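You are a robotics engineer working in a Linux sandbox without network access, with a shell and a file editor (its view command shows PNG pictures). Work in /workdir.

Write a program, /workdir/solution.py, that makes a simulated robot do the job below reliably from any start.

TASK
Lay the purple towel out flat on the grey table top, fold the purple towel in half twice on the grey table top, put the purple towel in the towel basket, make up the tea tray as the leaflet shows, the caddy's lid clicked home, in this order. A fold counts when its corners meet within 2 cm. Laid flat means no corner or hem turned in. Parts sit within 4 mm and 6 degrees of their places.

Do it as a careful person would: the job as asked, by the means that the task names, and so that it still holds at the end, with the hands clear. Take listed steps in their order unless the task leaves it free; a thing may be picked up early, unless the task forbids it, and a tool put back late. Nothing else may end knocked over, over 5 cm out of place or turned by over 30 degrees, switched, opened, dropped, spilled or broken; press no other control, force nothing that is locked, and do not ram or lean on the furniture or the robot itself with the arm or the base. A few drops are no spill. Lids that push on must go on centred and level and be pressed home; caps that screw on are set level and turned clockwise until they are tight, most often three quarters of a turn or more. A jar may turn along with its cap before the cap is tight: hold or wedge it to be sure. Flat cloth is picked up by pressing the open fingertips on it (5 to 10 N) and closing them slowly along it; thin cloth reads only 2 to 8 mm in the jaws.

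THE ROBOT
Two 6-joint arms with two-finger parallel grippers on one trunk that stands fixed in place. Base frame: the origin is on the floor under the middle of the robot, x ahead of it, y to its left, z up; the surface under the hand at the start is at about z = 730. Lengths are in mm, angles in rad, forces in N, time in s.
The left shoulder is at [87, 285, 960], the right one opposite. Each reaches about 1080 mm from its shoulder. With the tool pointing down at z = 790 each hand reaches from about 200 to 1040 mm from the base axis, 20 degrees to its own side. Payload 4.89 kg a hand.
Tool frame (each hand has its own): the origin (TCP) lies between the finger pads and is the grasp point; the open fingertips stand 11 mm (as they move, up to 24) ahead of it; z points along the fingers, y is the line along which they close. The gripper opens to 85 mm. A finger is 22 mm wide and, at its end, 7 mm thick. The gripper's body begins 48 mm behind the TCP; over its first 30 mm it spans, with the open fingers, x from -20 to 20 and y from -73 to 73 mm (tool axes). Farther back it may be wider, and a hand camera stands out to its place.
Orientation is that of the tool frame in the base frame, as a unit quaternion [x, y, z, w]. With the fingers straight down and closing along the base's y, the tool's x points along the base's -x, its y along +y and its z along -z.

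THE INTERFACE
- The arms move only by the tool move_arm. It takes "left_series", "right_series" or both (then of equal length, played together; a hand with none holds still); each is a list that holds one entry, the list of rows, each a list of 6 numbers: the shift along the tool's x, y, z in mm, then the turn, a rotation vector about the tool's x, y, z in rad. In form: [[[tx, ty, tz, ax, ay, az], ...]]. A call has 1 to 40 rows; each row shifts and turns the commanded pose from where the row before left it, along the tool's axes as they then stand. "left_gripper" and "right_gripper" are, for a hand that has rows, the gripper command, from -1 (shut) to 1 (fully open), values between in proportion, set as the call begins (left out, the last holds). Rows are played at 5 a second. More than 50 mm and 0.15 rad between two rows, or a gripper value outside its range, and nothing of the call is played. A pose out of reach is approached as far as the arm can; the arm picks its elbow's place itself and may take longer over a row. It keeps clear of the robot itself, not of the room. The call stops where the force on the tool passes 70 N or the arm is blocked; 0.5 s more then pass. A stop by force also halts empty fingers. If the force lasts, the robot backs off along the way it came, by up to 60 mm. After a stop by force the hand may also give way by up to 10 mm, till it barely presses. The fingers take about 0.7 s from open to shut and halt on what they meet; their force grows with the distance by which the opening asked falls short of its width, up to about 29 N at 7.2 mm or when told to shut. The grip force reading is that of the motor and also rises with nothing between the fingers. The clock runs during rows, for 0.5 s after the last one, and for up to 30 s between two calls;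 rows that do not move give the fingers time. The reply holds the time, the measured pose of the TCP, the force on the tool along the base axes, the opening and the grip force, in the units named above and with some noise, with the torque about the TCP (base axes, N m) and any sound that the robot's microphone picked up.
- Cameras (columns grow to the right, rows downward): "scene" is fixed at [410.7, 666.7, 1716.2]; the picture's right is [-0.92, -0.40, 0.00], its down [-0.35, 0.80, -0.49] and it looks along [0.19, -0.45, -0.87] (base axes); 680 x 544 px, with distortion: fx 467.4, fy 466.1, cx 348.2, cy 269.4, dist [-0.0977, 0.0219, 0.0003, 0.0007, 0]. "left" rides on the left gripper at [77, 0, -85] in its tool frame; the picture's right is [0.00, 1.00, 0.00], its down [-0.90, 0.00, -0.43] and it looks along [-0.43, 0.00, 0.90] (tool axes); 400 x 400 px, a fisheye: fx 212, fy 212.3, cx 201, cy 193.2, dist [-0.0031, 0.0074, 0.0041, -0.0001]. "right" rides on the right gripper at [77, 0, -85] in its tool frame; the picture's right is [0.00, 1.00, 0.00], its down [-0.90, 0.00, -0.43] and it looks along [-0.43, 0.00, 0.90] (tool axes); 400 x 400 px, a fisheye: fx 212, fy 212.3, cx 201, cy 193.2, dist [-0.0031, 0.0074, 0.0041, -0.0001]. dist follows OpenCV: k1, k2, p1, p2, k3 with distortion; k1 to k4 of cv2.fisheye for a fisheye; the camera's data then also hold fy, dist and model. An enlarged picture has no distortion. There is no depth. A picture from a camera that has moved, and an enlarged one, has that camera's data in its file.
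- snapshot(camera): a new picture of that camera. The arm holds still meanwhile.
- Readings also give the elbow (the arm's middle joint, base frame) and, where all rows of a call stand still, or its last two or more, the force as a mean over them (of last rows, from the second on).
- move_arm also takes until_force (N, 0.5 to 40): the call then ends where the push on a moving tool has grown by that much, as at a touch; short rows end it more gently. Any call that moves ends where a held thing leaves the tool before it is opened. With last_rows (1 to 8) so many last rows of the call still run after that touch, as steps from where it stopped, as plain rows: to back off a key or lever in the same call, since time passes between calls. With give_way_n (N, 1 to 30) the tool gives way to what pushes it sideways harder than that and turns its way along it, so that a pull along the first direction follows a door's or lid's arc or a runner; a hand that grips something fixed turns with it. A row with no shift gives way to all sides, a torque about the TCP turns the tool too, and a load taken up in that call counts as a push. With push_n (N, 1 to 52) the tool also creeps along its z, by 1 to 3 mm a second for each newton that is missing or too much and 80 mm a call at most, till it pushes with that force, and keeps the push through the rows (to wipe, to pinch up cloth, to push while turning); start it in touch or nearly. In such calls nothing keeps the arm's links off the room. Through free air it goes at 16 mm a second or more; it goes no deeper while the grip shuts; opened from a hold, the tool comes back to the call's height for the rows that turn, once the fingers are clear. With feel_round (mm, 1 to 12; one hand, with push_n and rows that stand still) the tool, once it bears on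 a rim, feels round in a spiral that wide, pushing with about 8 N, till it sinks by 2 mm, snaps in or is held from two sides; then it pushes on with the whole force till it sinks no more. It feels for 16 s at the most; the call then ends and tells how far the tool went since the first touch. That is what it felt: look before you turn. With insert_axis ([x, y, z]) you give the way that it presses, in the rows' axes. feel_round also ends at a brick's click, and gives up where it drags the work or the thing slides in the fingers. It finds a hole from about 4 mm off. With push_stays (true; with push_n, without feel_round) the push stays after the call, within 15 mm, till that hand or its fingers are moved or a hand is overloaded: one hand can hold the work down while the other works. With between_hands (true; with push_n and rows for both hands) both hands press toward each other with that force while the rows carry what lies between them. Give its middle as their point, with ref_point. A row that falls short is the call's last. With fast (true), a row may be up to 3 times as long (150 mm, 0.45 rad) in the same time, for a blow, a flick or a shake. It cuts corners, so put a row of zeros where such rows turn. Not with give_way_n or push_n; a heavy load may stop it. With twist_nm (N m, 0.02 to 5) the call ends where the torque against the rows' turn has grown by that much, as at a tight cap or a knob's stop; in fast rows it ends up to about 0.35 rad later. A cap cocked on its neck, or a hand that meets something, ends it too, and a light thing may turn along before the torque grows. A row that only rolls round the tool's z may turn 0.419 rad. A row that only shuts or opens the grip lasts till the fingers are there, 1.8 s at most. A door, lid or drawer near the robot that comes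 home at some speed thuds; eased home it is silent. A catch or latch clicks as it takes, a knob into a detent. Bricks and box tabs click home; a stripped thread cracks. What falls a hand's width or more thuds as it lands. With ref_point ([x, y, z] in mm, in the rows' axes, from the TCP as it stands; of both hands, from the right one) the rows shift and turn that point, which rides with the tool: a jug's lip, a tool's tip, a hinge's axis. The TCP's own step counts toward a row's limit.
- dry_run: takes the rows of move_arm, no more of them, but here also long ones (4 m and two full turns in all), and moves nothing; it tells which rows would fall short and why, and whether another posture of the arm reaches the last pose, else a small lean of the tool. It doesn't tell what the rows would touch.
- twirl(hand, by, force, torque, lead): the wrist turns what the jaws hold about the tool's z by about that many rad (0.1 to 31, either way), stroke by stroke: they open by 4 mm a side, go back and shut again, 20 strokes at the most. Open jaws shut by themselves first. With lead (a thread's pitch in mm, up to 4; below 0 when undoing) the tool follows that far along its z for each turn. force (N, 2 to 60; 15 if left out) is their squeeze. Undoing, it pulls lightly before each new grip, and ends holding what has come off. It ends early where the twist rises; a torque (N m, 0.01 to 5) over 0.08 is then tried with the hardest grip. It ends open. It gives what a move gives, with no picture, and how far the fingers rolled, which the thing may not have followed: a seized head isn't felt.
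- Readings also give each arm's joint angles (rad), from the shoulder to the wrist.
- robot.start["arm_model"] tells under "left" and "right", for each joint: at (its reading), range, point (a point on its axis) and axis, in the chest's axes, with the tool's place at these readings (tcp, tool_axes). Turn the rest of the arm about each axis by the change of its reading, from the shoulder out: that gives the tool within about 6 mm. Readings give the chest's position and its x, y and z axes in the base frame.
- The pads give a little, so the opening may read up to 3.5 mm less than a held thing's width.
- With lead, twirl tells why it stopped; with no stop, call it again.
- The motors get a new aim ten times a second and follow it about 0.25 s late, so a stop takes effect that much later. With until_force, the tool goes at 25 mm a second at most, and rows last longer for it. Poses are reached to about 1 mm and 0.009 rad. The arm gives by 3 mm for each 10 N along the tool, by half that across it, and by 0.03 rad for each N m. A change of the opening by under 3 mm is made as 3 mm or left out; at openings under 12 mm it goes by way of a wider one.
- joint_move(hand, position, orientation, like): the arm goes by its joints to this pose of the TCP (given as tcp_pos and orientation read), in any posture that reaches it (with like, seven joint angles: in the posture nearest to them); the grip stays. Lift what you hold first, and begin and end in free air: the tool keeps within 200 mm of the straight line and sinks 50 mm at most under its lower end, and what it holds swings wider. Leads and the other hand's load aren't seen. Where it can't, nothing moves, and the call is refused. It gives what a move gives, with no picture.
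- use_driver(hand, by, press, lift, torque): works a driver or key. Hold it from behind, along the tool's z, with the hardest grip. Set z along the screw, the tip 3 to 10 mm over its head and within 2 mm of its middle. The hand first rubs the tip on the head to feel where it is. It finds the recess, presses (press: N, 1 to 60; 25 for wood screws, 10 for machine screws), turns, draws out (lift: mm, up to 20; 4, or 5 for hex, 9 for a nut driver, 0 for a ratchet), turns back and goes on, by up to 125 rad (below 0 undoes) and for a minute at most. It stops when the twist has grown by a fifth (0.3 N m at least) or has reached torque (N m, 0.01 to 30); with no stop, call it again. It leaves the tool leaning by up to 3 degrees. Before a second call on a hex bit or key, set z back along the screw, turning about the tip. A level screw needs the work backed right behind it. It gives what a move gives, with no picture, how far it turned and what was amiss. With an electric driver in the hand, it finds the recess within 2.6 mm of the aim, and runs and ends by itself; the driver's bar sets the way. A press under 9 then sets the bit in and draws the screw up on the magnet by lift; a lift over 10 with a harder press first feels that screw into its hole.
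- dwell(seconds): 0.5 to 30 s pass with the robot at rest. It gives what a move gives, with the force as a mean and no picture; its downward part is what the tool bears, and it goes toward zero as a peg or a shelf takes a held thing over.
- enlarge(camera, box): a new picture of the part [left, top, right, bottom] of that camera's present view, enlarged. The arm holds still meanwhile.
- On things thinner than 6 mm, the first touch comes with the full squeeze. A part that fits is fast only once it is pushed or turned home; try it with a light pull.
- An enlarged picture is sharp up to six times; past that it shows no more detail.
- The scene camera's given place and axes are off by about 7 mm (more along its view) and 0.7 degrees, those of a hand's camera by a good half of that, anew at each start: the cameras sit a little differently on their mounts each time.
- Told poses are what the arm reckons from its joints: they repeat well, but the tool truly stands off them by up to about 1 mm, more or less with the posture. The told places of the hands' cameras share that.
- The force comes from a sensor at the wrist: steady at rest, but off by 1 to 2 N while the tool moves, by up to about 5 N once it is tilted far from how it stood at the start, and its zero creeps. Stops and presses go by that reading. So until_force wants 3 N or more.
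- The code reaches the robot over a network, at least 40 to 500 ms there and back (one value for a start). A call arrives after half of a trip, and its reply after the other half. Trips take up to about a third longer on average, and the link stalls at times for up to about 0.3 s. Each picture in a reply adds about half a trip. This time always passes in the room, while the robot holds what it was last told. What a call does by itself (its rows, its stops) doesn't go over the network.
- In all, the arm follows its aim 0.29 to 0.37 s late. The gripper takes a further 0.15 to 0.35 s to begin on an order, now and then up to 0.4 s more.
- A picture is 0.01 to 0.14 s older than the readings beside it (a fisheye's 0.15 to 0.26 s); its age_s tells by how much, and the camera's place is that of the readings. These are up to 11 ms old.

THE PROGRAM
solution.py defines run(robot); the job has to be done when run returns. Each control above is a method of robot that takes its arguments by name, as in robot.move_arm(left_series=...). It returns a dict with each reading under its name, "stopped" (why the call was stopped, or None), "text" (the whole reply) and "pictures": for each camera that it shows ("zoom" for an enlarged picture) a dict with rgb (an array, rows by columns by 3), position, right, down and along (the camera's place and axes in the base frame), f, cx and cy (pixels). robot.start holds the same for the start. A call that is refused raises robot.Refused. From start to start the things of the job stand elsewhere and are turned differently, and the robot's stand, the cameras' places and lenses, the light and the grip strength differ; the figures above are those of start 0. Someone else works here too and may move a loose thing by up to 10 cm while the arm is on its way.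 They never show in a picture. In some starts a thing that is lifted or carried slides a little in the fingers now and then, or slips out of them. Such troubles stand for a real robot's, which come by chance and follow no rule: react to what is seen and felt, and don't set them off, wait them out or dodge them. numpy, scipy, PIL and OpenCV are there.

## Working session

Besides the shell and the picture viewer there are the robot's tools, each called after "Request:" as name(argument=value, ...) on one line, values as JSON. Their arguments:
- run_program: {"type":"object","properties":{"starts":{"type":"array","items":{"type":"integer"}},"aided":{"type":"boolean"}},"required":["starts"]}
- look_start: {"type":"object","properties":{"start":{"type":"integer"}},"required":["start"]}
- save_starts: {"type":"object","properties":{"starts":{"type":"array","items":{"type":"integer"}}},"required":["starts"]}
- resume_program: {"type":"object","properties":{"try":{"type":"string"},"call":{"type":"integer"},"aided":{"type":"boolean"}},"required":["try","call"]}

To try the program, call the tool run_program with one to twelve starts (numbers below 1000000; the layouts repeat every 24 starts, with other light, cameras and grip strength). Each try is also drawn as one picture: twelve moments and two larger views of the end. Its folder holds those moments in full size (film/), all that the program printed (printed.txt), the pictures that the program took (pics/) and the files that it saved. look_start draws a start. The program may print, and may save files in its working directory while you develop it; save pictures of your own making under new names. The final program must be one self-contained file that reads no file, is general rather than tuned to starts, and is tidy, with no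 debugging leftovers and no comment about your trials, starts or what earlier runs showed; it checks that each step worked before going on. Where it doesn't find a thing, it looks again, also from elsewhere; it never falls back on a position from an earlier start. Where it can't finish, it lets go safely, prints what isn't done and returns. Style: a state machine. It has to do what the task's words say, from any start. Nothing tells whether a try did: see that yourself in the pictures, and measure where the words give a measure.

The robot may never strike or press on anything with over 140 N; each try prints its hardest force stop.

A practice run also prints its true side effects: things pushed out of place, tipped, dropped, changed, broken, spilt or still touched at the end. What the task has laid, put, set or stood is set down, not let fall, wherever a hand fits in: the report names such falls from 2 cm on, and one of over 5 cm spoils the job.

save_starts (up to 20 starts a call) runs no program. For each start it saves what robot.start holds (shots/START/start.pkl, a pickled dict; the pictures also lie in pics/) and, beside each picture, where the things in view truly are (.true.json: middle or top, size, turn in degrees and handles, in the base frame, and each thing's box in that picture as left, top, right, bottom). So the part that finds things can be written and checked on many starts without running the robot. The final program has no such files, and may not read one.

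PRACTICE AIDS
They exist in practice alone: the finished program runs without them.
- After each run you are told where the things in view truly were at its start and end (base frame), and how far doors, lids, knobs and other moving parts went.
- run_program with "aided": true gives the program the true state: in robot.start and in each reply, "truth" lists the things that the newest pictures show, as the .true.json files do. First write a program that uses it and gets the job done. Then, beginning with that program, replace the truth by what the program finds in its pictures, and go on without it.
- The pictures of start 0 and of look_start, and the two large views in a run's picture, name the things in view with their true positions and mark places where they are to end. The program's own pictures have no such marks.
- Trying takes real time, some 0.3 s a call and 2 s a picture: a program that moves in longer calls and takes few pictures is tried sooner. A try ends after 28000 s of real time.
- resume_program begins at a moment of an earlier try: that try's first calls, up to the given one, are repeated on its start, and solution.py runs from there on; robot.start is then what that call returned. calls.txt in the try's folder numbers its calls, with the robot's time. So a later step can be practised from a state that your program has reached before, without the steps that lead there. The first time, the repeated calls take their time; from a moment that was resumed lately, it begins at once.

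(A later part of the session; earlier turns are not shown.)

View /workdir/tmp/a.png

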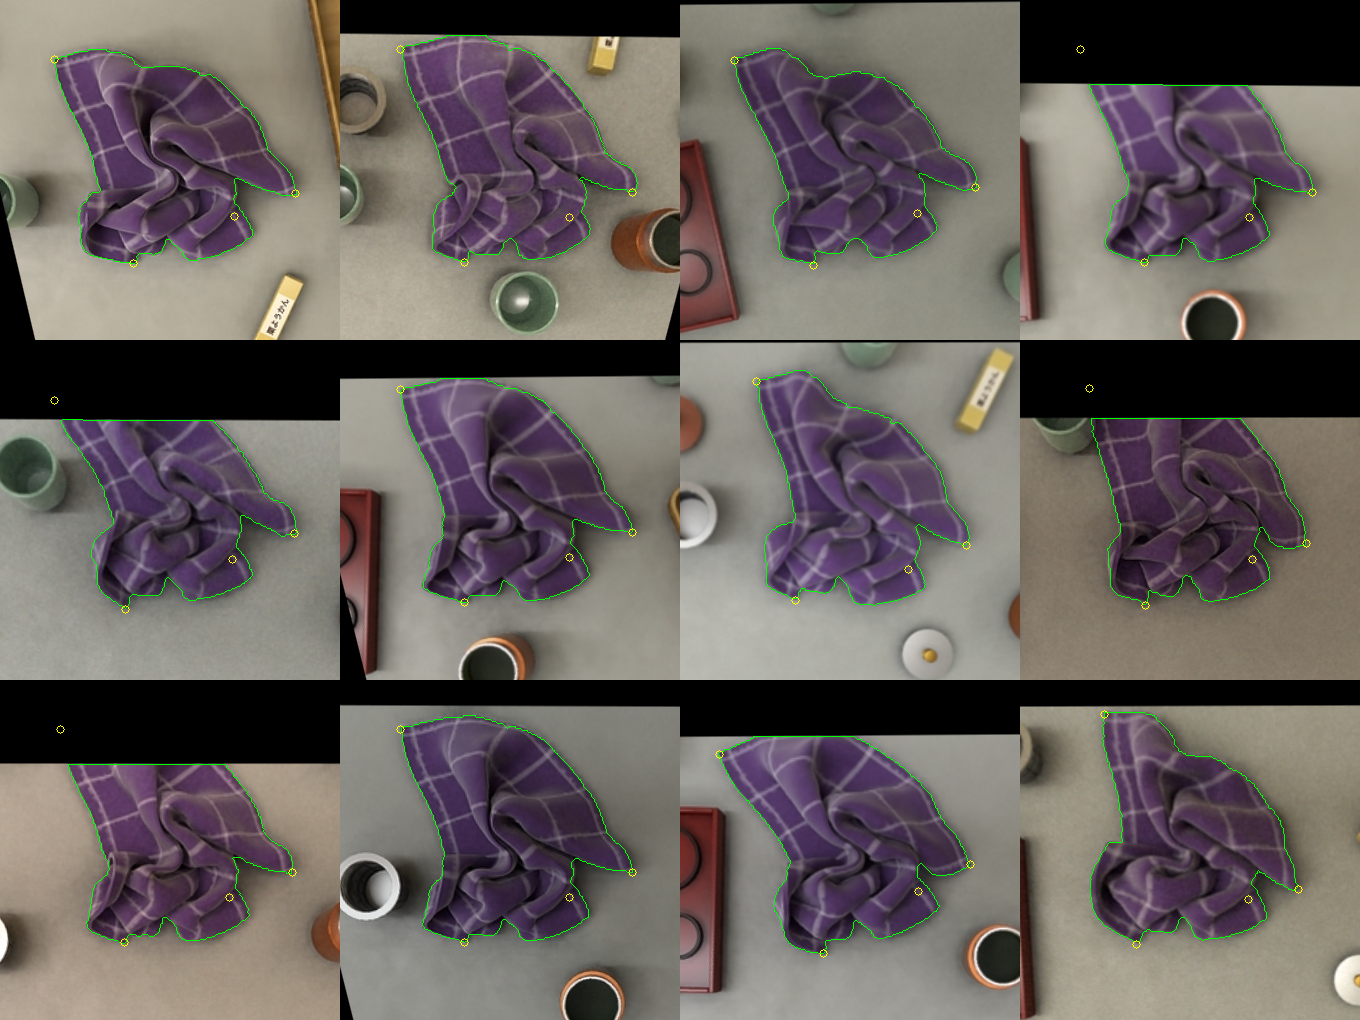

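```bash
cd /workdir; cat exp/e3.py exp/asm.py | cut -c1-200; cat runs/023_start0/printed.txt | cut -c1-170 | grep -n -A14 'outer' | tail -22; cat exp/e14.py | cut -c1-200
```

```text
def run(robot):
    b=B(robot)
    t=b.truth['purple towel']; k=np.array(t['own_corners'])[:,:2]
    u=lambda a:np.array([np.cos(np.radians(a)),np.sin(np.radians(a))])
    # left corner: hems run toward -65 deg and -150 deg
    pinch(b,'left',k[3]+28*u(-108),-18,steps=[25,12,0])
    p,_=towel(b)
    b.cam_to('right',[560,-60,900],tool(50,15))
    p=b.snap('right'); b.zoom_at('right',p,b.pose['left'][0],60)
    b.go('left',b.pose['left'][0]+[0,0,40],hold=1)
    p=b.snap('right'); b.zoom_at('right',p,b.pose['left'][0],60)
    p=b.snap('left'); b.zoom_at('left',p,b.pose['left'][0],60)
    p,k=towel(b)
    pinch(b,'right',k[2,:2]+25*u(55),-35,w=50,steps=[25,12,0],z0=755)
    p=b.snap('right'); b.zoom_at('right',p,b.pose['right'][0],60)
    b.go('right',b.pose['right'][0]+[0,0,40],hold=1)
    p=b.snap('right'); b.zoom_at('right',p,b.pose['right'][0],60)
    p,k=towel(b)
    b.path({'left':[([640,130,1100],tool(0))],'right':[([640,-110,1100],tool(0))]},step=25,hold=3)
    p,k=towel(b); b.zoom_at('scene',p,[640,10,950],250)
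    for d in (10,15,20,25):
        b.path({'left':[([640,130+d,1100],tool(0))],'right':[([640,-110-d,1100],tool(0))]},step=25,hold=3)
        p,k=towel(b)
    b.zoom_at('scene',p,[640,10,950],250);b.snap('left');b.snap('right')
def R2(a): a=np.radians(a); return np.array([[np.cos(a),-np.sin(a)],[np.sin(a),np.cos(a)]])
def tr(b,name,near=None):
    r=b.r.snapshot(camera='left'); L=[t for t in r['truth'] if t['name']==name]
    if not L: r=b.r.snapshot(camera='right'); L=[t for t in r['truth'] if t['name']==name]
    if not L: print('not seen',name); return None
    if near is not None: L.sort(key=lambda t:np.hypot(*(np.array(t['centre'][:2])-near[:2])))
    t=L[0]; print('   TRUE',name,t['centre'],'yaw',t['yaw'],'tilt',t['tilt'],t['foot_top_z']); return t
def pick(b,h,xy,ztip,w,yaw,wo=None,Z=900,lean=0):
    R=tool(yaw,lean); wo=wo or min(85,w+18)
    tip=np.array([xy[0],xy[1],ztip]); P=tip-R[:,2]*ahead(w)
    b.go(h,[P[0],P[1],Z],R,grip=wo,quiet=True)
    b.go(h,P+[0,0,15],R,quiet=True); b.go(h,P,R,step=8,hold=1,quiet=True)
    r=b.go(h,grip=0,hold=4)
    r=b.go(h,[P[0],P[1],Z],R,hold=3)
    print('   moment',r[h+'_moment'])
    return P
def profile(b,h,yaw):
    o='right' if h=='left' else 'left'; sg=1 if h=='left' else -1
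    b.path({h:[([650,100*sg,920],tool(yaw))]},quiet=True)
    R=Rz(np.radians(90*sg))@tool(0,70)
    b.cam_to(o,[650,-130*sg,890],R,hold=2,quiet=True,grip=85)
    p=b.snap(o); b.zoom_at(o,p,[650,100*sg,880],75)
51-[227.7 3.5s] left aim [593.7 395.8 843.4] at [593.1, 396.1, 843.3] F [0.3, 0.0, -0.6] w 56.7 gf 28.7 stop - 
52:   TRUE outer caddy lid [593.0, 396.0, 823.0] yaw -7.0 tilt 0 [807.0, 838.0]
53-[229.9 4.6s] left aim [593.7 395.8 825.4] at [593.1, 395.7, 825.7] F [0.4, 0.0, 0.6] w 56.7 gf 29.1 stop - 
54:   TRUE outer caddy lid [593.0, 396.0, 805.0] yaw -7.0 tilt 0 [789.0, 821.0]
55-[232.1 5.4s] left aim [593.7 395.8 825.4] at [593.8, 395.7, 823.3] F [-2.7, 0.4, 22.7] w 56.7 gf 28.9 stop - ['heard: snap']
56:   TRUE outer caddy lid [594.0, 396.0, 804.0] yaw -7.0 tilt 0 [788.0, 819.0]
57-SHORT left
58:   TRUE outer caddy lid [594.0, 396.0, 804.0] yaw -7.0 tilt 0 [788.0, 819.0]
59-want [593.72695201 395.81667067]
60-===== celadon cup [608.0, 270.0, 758.0]
61-[244.6 3.7s] left aim [608. 270. 785.] at [607.3, 270.1, 785.2] F [0.2, 0.0, 0.7] w 55.2 gf 29.1 stop - 
62-[246.6 4.0s] left aim [608. 270. 900.] at [608.3, 270.5, 899.7] F [0.6, 0.0, -1.1] w 55.2 gf 28.6 stop - 
63-   moment [0.0, 0.08, -0.01]
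64-[262.8 3.0s] left aim [499.7 442.9 803. ] at [498.8, 442.7, 803.7] F [0.3, 0.1, -0.2] w 55.2 gf 28.6 stop - 
65-   TRUE celadon cup [499.0, 443.0, 776.0] yaw -80.0 tilt 0 [748.0, 804.0]
66-[264.9 2.9s] left aim [499.7 442.9 785. ] at [499.6, 442.8, 793.7] F [0.7, 0.1, 0.3] w 55.2 gf 28.6 stop stopped in row 6 (left hand): the force on the tool changed by as
67-   TRUE celadon cup [500.0, 443.0, 766.0] yaw -80.0 tilt 0 [738.0, 794.0]
68-   TRUE celadon cup [500.0, 443.0, 766.0] yaw -80.0 tilt 0 [738.0, 794.0]
69-want [499.6719933  442.91937486]
70-===== celadon cup [875.0, 202.0, 758.0]
71-[278.6 2.6s] left aim [875. 202. 785.] at [875.1, 202.8, 785.0] F [0.3, 0.3, 2.8] w 54.9 gf 28.6 stop - 
72-[280.6 2.4s] left aim [875. 202. 900.] at [875.1, 202.9, 898.8] F [0.0, 0.0, -0.9] w 54.9 gf 29.0 stop - 
def run(robot):
    b=B(robot); h='left'
    T=[t for t in json.load(open('/workdir/shots/0/pics/000_scene.true.json'))['things']]
    P={t['name']:np.array(t.get('centre',t.get('top'))) for t in T}
    tray=lambda u,v:np.array([549,460])+R2(-87.6)@[u,v]
    def get(h,name,ztip,w,yaw=0,near=None,wo=None):
        c=P[name] if near is None else near
        b.go(h,[c[0],c[1],880],tool(yaw),quiet=True,hold=1); r=b.r.snapshot(camera=h)
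        L=sorted([t for t in r['truth'] if t['name']==name],key=lambda t:np.hypot(*(np.array(t['centre'][:2])-c[:2])))
        print('=====',name,L[0]['centre'])
        return pick(b,h,L[0]['centre'][:2],ztip,w,yaw,wo=wo)
    def put(name,xy,ztcp,yaw,w,prof=True,**kw):
        if prof:
            profile(b,h,0); b.go('right',[600,-330,1000],DOWN,quiet=True)
        R=tool(yaw)
        b.go(h,[*xy,910],R,quiet=True); b.go(h,[*xy,ztcp+10],R,hold=1,step=20); tr(b,name,xy)
        b.go(h,[*xy,ztcp-8],R,step=3,until_force=4); tr(b,name,xy)
        if kw: b.go(h,hold=5,**kw); tr(b,name,xy)
        b.go(h,grip=w,hold=3,quiet=True); b.go(h,[*xy,900],R,quiet=True); tr(b,name,xy); print('want',xy)
    t=tr(b,'clay teapot'); pot=np.array(t['centre'][:2])+R2(t['yaw'])@[10,21.5]
    p=get(h,'tea strainer',764,63); put('tea strainer',pot,p[2]+31,45,75)
    p=get(h,'clay teapot lid',749,15,wo=35); put('clay teapot lid',pot,p[2]+62,0,30)
    p=get(h,'copper caddy',760,58,yaw=-20); put('copper caddy',tray(66,42),p[2]+8,70,72)
    p=get(h,'inner caddy lid',737,10,wo=30); put('inner caddy lid',tray(66,42),p[2]+62,70,16)
    b.go(h,[550,300,950],DOWN,quiet=True)
    p=get('right','outer caddy lid',745,58)
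    b.go('right',[540,-130,880],quiet=True); b.go('right',[540,-130,p[2]+5],quiet=True); b.go('right',[540,-130,p[2]-3],step=3,until_force=4); b.go('right',grip=80,hold=2,quiet=True); b.path({'right':
    p=get(h,'outer caddy lid',745,58,near=np.array([540,-130])); put('outer caddy lid',tray(66,42),p[2]+70,70,72,push_n=25)
    p=get(h,'celadon cup',766,54,near=np.array([608,270]),yaw=90); put('celadon cup',tray(15,-50),p[2]+8,75,66)
    p=get(h,'celadon cup',766,54,near=np.array([875,202]),yaw=0); put('celadon cup',tray(80,-35),p[2]+8,-35,66,prof=False)
```

```bash
cd /workdir; cat runs/018_start0/solution.py | sed -n '/^def run/,$p' | cut -c1-220; grep -v '^$' runs/018_start0/printed.txt | cut -c1-150 | head -30
```

```text
def run(robot):
    b=B(robot)
    T=[t for t in json.load(open('/workdir/shots/0/pics/000_scene.true.json'))['things']]
    P={t['name']:np.array(t.get('centre',t.get('top'))) for t in T}
    tray=lambda u,v:np.array([549,460])+R2(-88)@[u,v]
    ax=np.array([832.9,525.3])
    b.go('right',[600,-250,1000],DOWN,quiet=True)
    # rim height
    b.go('left',[ax[0]-29,ax[1],900],tool(0),grip=0,quiet=True)
    b.go('left',[ax[0]-29,ax[1],826],quiet=True)
    b.go('left',[ax[0]-29,ax[1],800],step=3,until_force=3)
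    b.go('left',[ax[0]-29,ax[1],900],quiet=True)
    # handle grip
    hd=R2(-153)@[0,-1]
    pick(b,'left',ax+hd*60,762,19,117-180,wo=50)
    tr(b,'clay teapot')
    profile(b,'left',0); profile(b,'left',90)
    tr(b,'clay teapot')
    b.go('right',[600,-250,1000],DOWN,quiet=True)
    q=tray(-45,22-60); R=tool(2)
    b.go('left',[*q,900],R,quiet=True); tr(b,'clay teapot')
    b.go('left',[*q,762+23.5+5+12],R,hold=1); tr(b,'clay teapot')
    b.go('left',[*q,762+23.5],R,step=3,until_force=4); tr(b,'clay teapot')
    b.go('left',grip=45,hold=3); tr(b,'clay teapot'); print('want',tray(-55,.5))
    b.go('left',[*q,900],R,quiet=True)
[7.3 2.7s] left aim [803.9 525.3 800. ] at [803.4, 525.8, 812.3] F [0.1, 0.2, 0.5] w 0.0 gf 19.1 stop stopped in row 7 (left hand): the force on the t
[16.2 2.9s] left aim [805.7 578.8 785.5] at [805.8, 578.5, 785.4] F [0.1, 0.6, 0.6] w 21.3 gf 28.7 stop None []
[18.2 3.0s] left aim [805.7 578.8 900. ] at [805.6, 578.7, 899.9] F [0.1, 0.2, -2.1] w 21.3 gf 29.0 stop None []
   moment [0.0, 0.04, -0.01]
   TRUE clay teapot [825.0, 565.0, 853.0] yaw -152.0 tilt 32 [791.0, 915.0]
   TRUE clay teapot [641.0, 121.0, 874.0] yaw 0.0 tilt 33 [811.0, 937.0]
   TRUE clay teapot [530.0, 514.0, 852.0] yaw -87.0 tilt 33 [790.0, 915.0]
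[39.9 3.1s] left aim [509.5 503.6 802.5] at [509.1, 502.8, 804.4] F [-1.4, 0.2, 3.3] w 21.3 gf 28.7 stop None []
   TRUE clay teapot [545.0, 515.0, 777.0] yaw -87.0 tilt 4 [739.0, 814.0]
[41.9 3.4s] left aim [509.5 503.6 785.5] at [509.4, 502.8, 794.8] F [0.3, 0.2, -1.9] w 21.3 gf 28.5 stop stopped in row 5 (left hand): the force on th
   TRUE clay teapot [547.0, 515.0, 770.0] yaw -87.0 tilt 0 [738.0, 803.0]
[44.2 2.1s] left aim [509.4 502.8 794.8] at [509.4, 502.8, 794.7] F [0.1, -0.1, 0.0] w 44.7 gf 0.1 stop None []
   TRUE clay teapot [547.0, 515.0, 770.0] yaw -87.0 tilt 0 [738.0, 803.0]
want [547.58022309 514.98394523]
```

```bash
cd /workdir; for r in 019 020 021 022; do sed -n '/^def run/,$p' runs/${r}_start0/solution.py | grep -n -i 'lean\|45' | cut -c1-260 | head -5; done; grep -l 'w 23\.[5-9]' runs/0{19,20,21,22}_start0/printed.txt
```

```text
6:    b.go(h,[*ax,900],tool(-63),grip=45,quiet=True,hold=2)
7:    for r,dz,lean in ((60,19,0),(60,23,0),(60,29,0),(68,19,0),(62,19,25),(62,19,45),(62,19,-25)):
9:        R=tool(yaw+90,lean)
11:        print('=====',r,dz,lean)
12:        b.go(h,P+[0,0,70],R,quiet=True,grip=45); b.go(h,P,step=20,hold=1,quiet=True)
runs/022_start0/printed.txt
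```

```bash
cd /workdir; sed -n '/^def run/,$p' runs/022_start0/solution.py | cut -c1-220; cut -c1-130 runs/022_start0/printed.txt | grep -v moment | grep '====\|TRUE\|w 2' | tail -26 | cut -c1-120
```

```text
def run(robot):
    b=B(robot); h='left'
    def axis():
        t=tr(b,'clay teapot'); return np.array(t['centre'][:2])+R2(t['yaw'])@[10,21.5],t['yaw']
    ax=np.array([832.9,525.3]); yaw=-153
    b.go(h,[*ax,900],tool(-63),grip=45,quiet=True,hold=2)
    for r,dz,lean in ((60,19,0),(60,23,0),(60,29,0),(68,19,0),(62,19,25),(62,19,45),(62,19,-25)):
        ax,yaw=axis(); hd=R2(yaw)@[0,-1]
        R=tool(yaw+90,lean)
        C=np.array([*(ax+hd*r),775+(r-60)*.42]); P=C+R[:,2]*(dz-ahead(20))
        print('=====',r,dz,lean)
        b.go(h,P+[0,0,70],R,quiet=True,grip=45); b.go(h,P,step=20,hold=1,quiet=True)
        b.go(h,grip=0,hold=4,quiet=True)
        b.path({h:[(P+[0,0,50],None),(P+[0,-40,50],None),(P+[0,0,50],None)]},hold=2); tr(b,'clay teapot')
        b.go(h,P+[0,0,0],step=12,quiet=True)
        b.go(h,grip=45,hold=2,quiet=True); b.go(h,P+[0,0,70],quiet=True)
    axis()
   TRUE clay teapot [828.0, 558.0, 795.0] yaw -153.0 tilt 21 [742.0, 849.0]
   TRUE clay teapot [832.0, 550.0, 762.0] yaw -153.0 tilt 0 [730.0, 795.0]
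===== 60 23 0
[22.9 2.7s] left aim [805.6 579.8 825.5] at [805.6, 580.2, 826.0] F [0.1, -0.1, -1.5] w 21.3 gf 28.7 stop - 
   TRUE clay teapot [828.0, 559.0, 795.0] yaw -153.0 tilt 21 [741.0, 849.0]
   TRUE clay teapot [832.0, 551.0, 762.0] yaw -153.0 tilt 0 [730.0, 795.0]
===== 60 29 0
[35.2 4.4s] left aim [805.6 580.8 819.5] at [805.4, 581.0, 819.5] F [0.3, 0.2, -2.1] w 21.3 gf 28.9 stop - 
   TRUE clay teapot [828.0, 560.0, 795.0] yaw -153.0 tilt 21 [741.0, 849.0]
   TRUE clay teapot [832.0, 552.0, 762.0] yaw -153.0 tilt 0 [730.0, 795.0]
===== 68 19 0
[47.6 3.1s] left aim [802.  588.9 832.9] at [801.7, 589.4, 833.3] F [0.3, 0.0, -0.9] w 22.8 gf 28.9 stop - 
   TRUE clay teapot [822.0, 571.0, 784.0] yaw -153.0 tilt 33 [721.0, 847.0]
   TRUE clay teapot [832.0, 553.0, 762.0] yaw -154.0 tilt 0 [730.0, 795.0]
===== 62 19 25
[60.5 2.5s] left aim [804.4 586.7 829.9] at [804.2, 587.5, 830.1] F [0.0, 0.4, -1.8] w 21.6 gf 28.7 stop - 
   TRUE clay teapot [829.0, 560.0, 798.0] yaw -154.0 tilt 15 [750.0, 847.0]
   TRUE clay teapot [832.0, 554.0, 762.0] yaw -154.0 tilt 0 [730.0, 795.0]
===== 62 19 45
[73.8 3.3s] left aim [803.9 588.9 829. ] at [803.3, 588.7, 828.9] F [-0.3, 1.1, -1.2] w 23.7 gf 26.5 stop - 
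   TRUE clay teapot [832.0, 554.0, 812.0] yaw -154.0 tilt 0 [780.0, 845.0]
   TRUE clay teapot [832.0, 554.0, 762.0] yaw -154.0 tilt 0 [730.0, 795.0]
===== 62 19 -25
[88.1 3.4s] left aim [806.1 584.3 829.9] at [805.9, 584.7, 829.7] F [0.5, -0.5, -1.4] w 21.6 gf 29.5 stop - 
   TRUE clay teapot [823.0, 572.0, 786.0] yaw -154.0 tilt 35 [722.0, 851.0]
   TRUE clay teapot [831.0, 555.0, 762.0] yaw -154.0 tilt 0 [730.0, 795.0]
```

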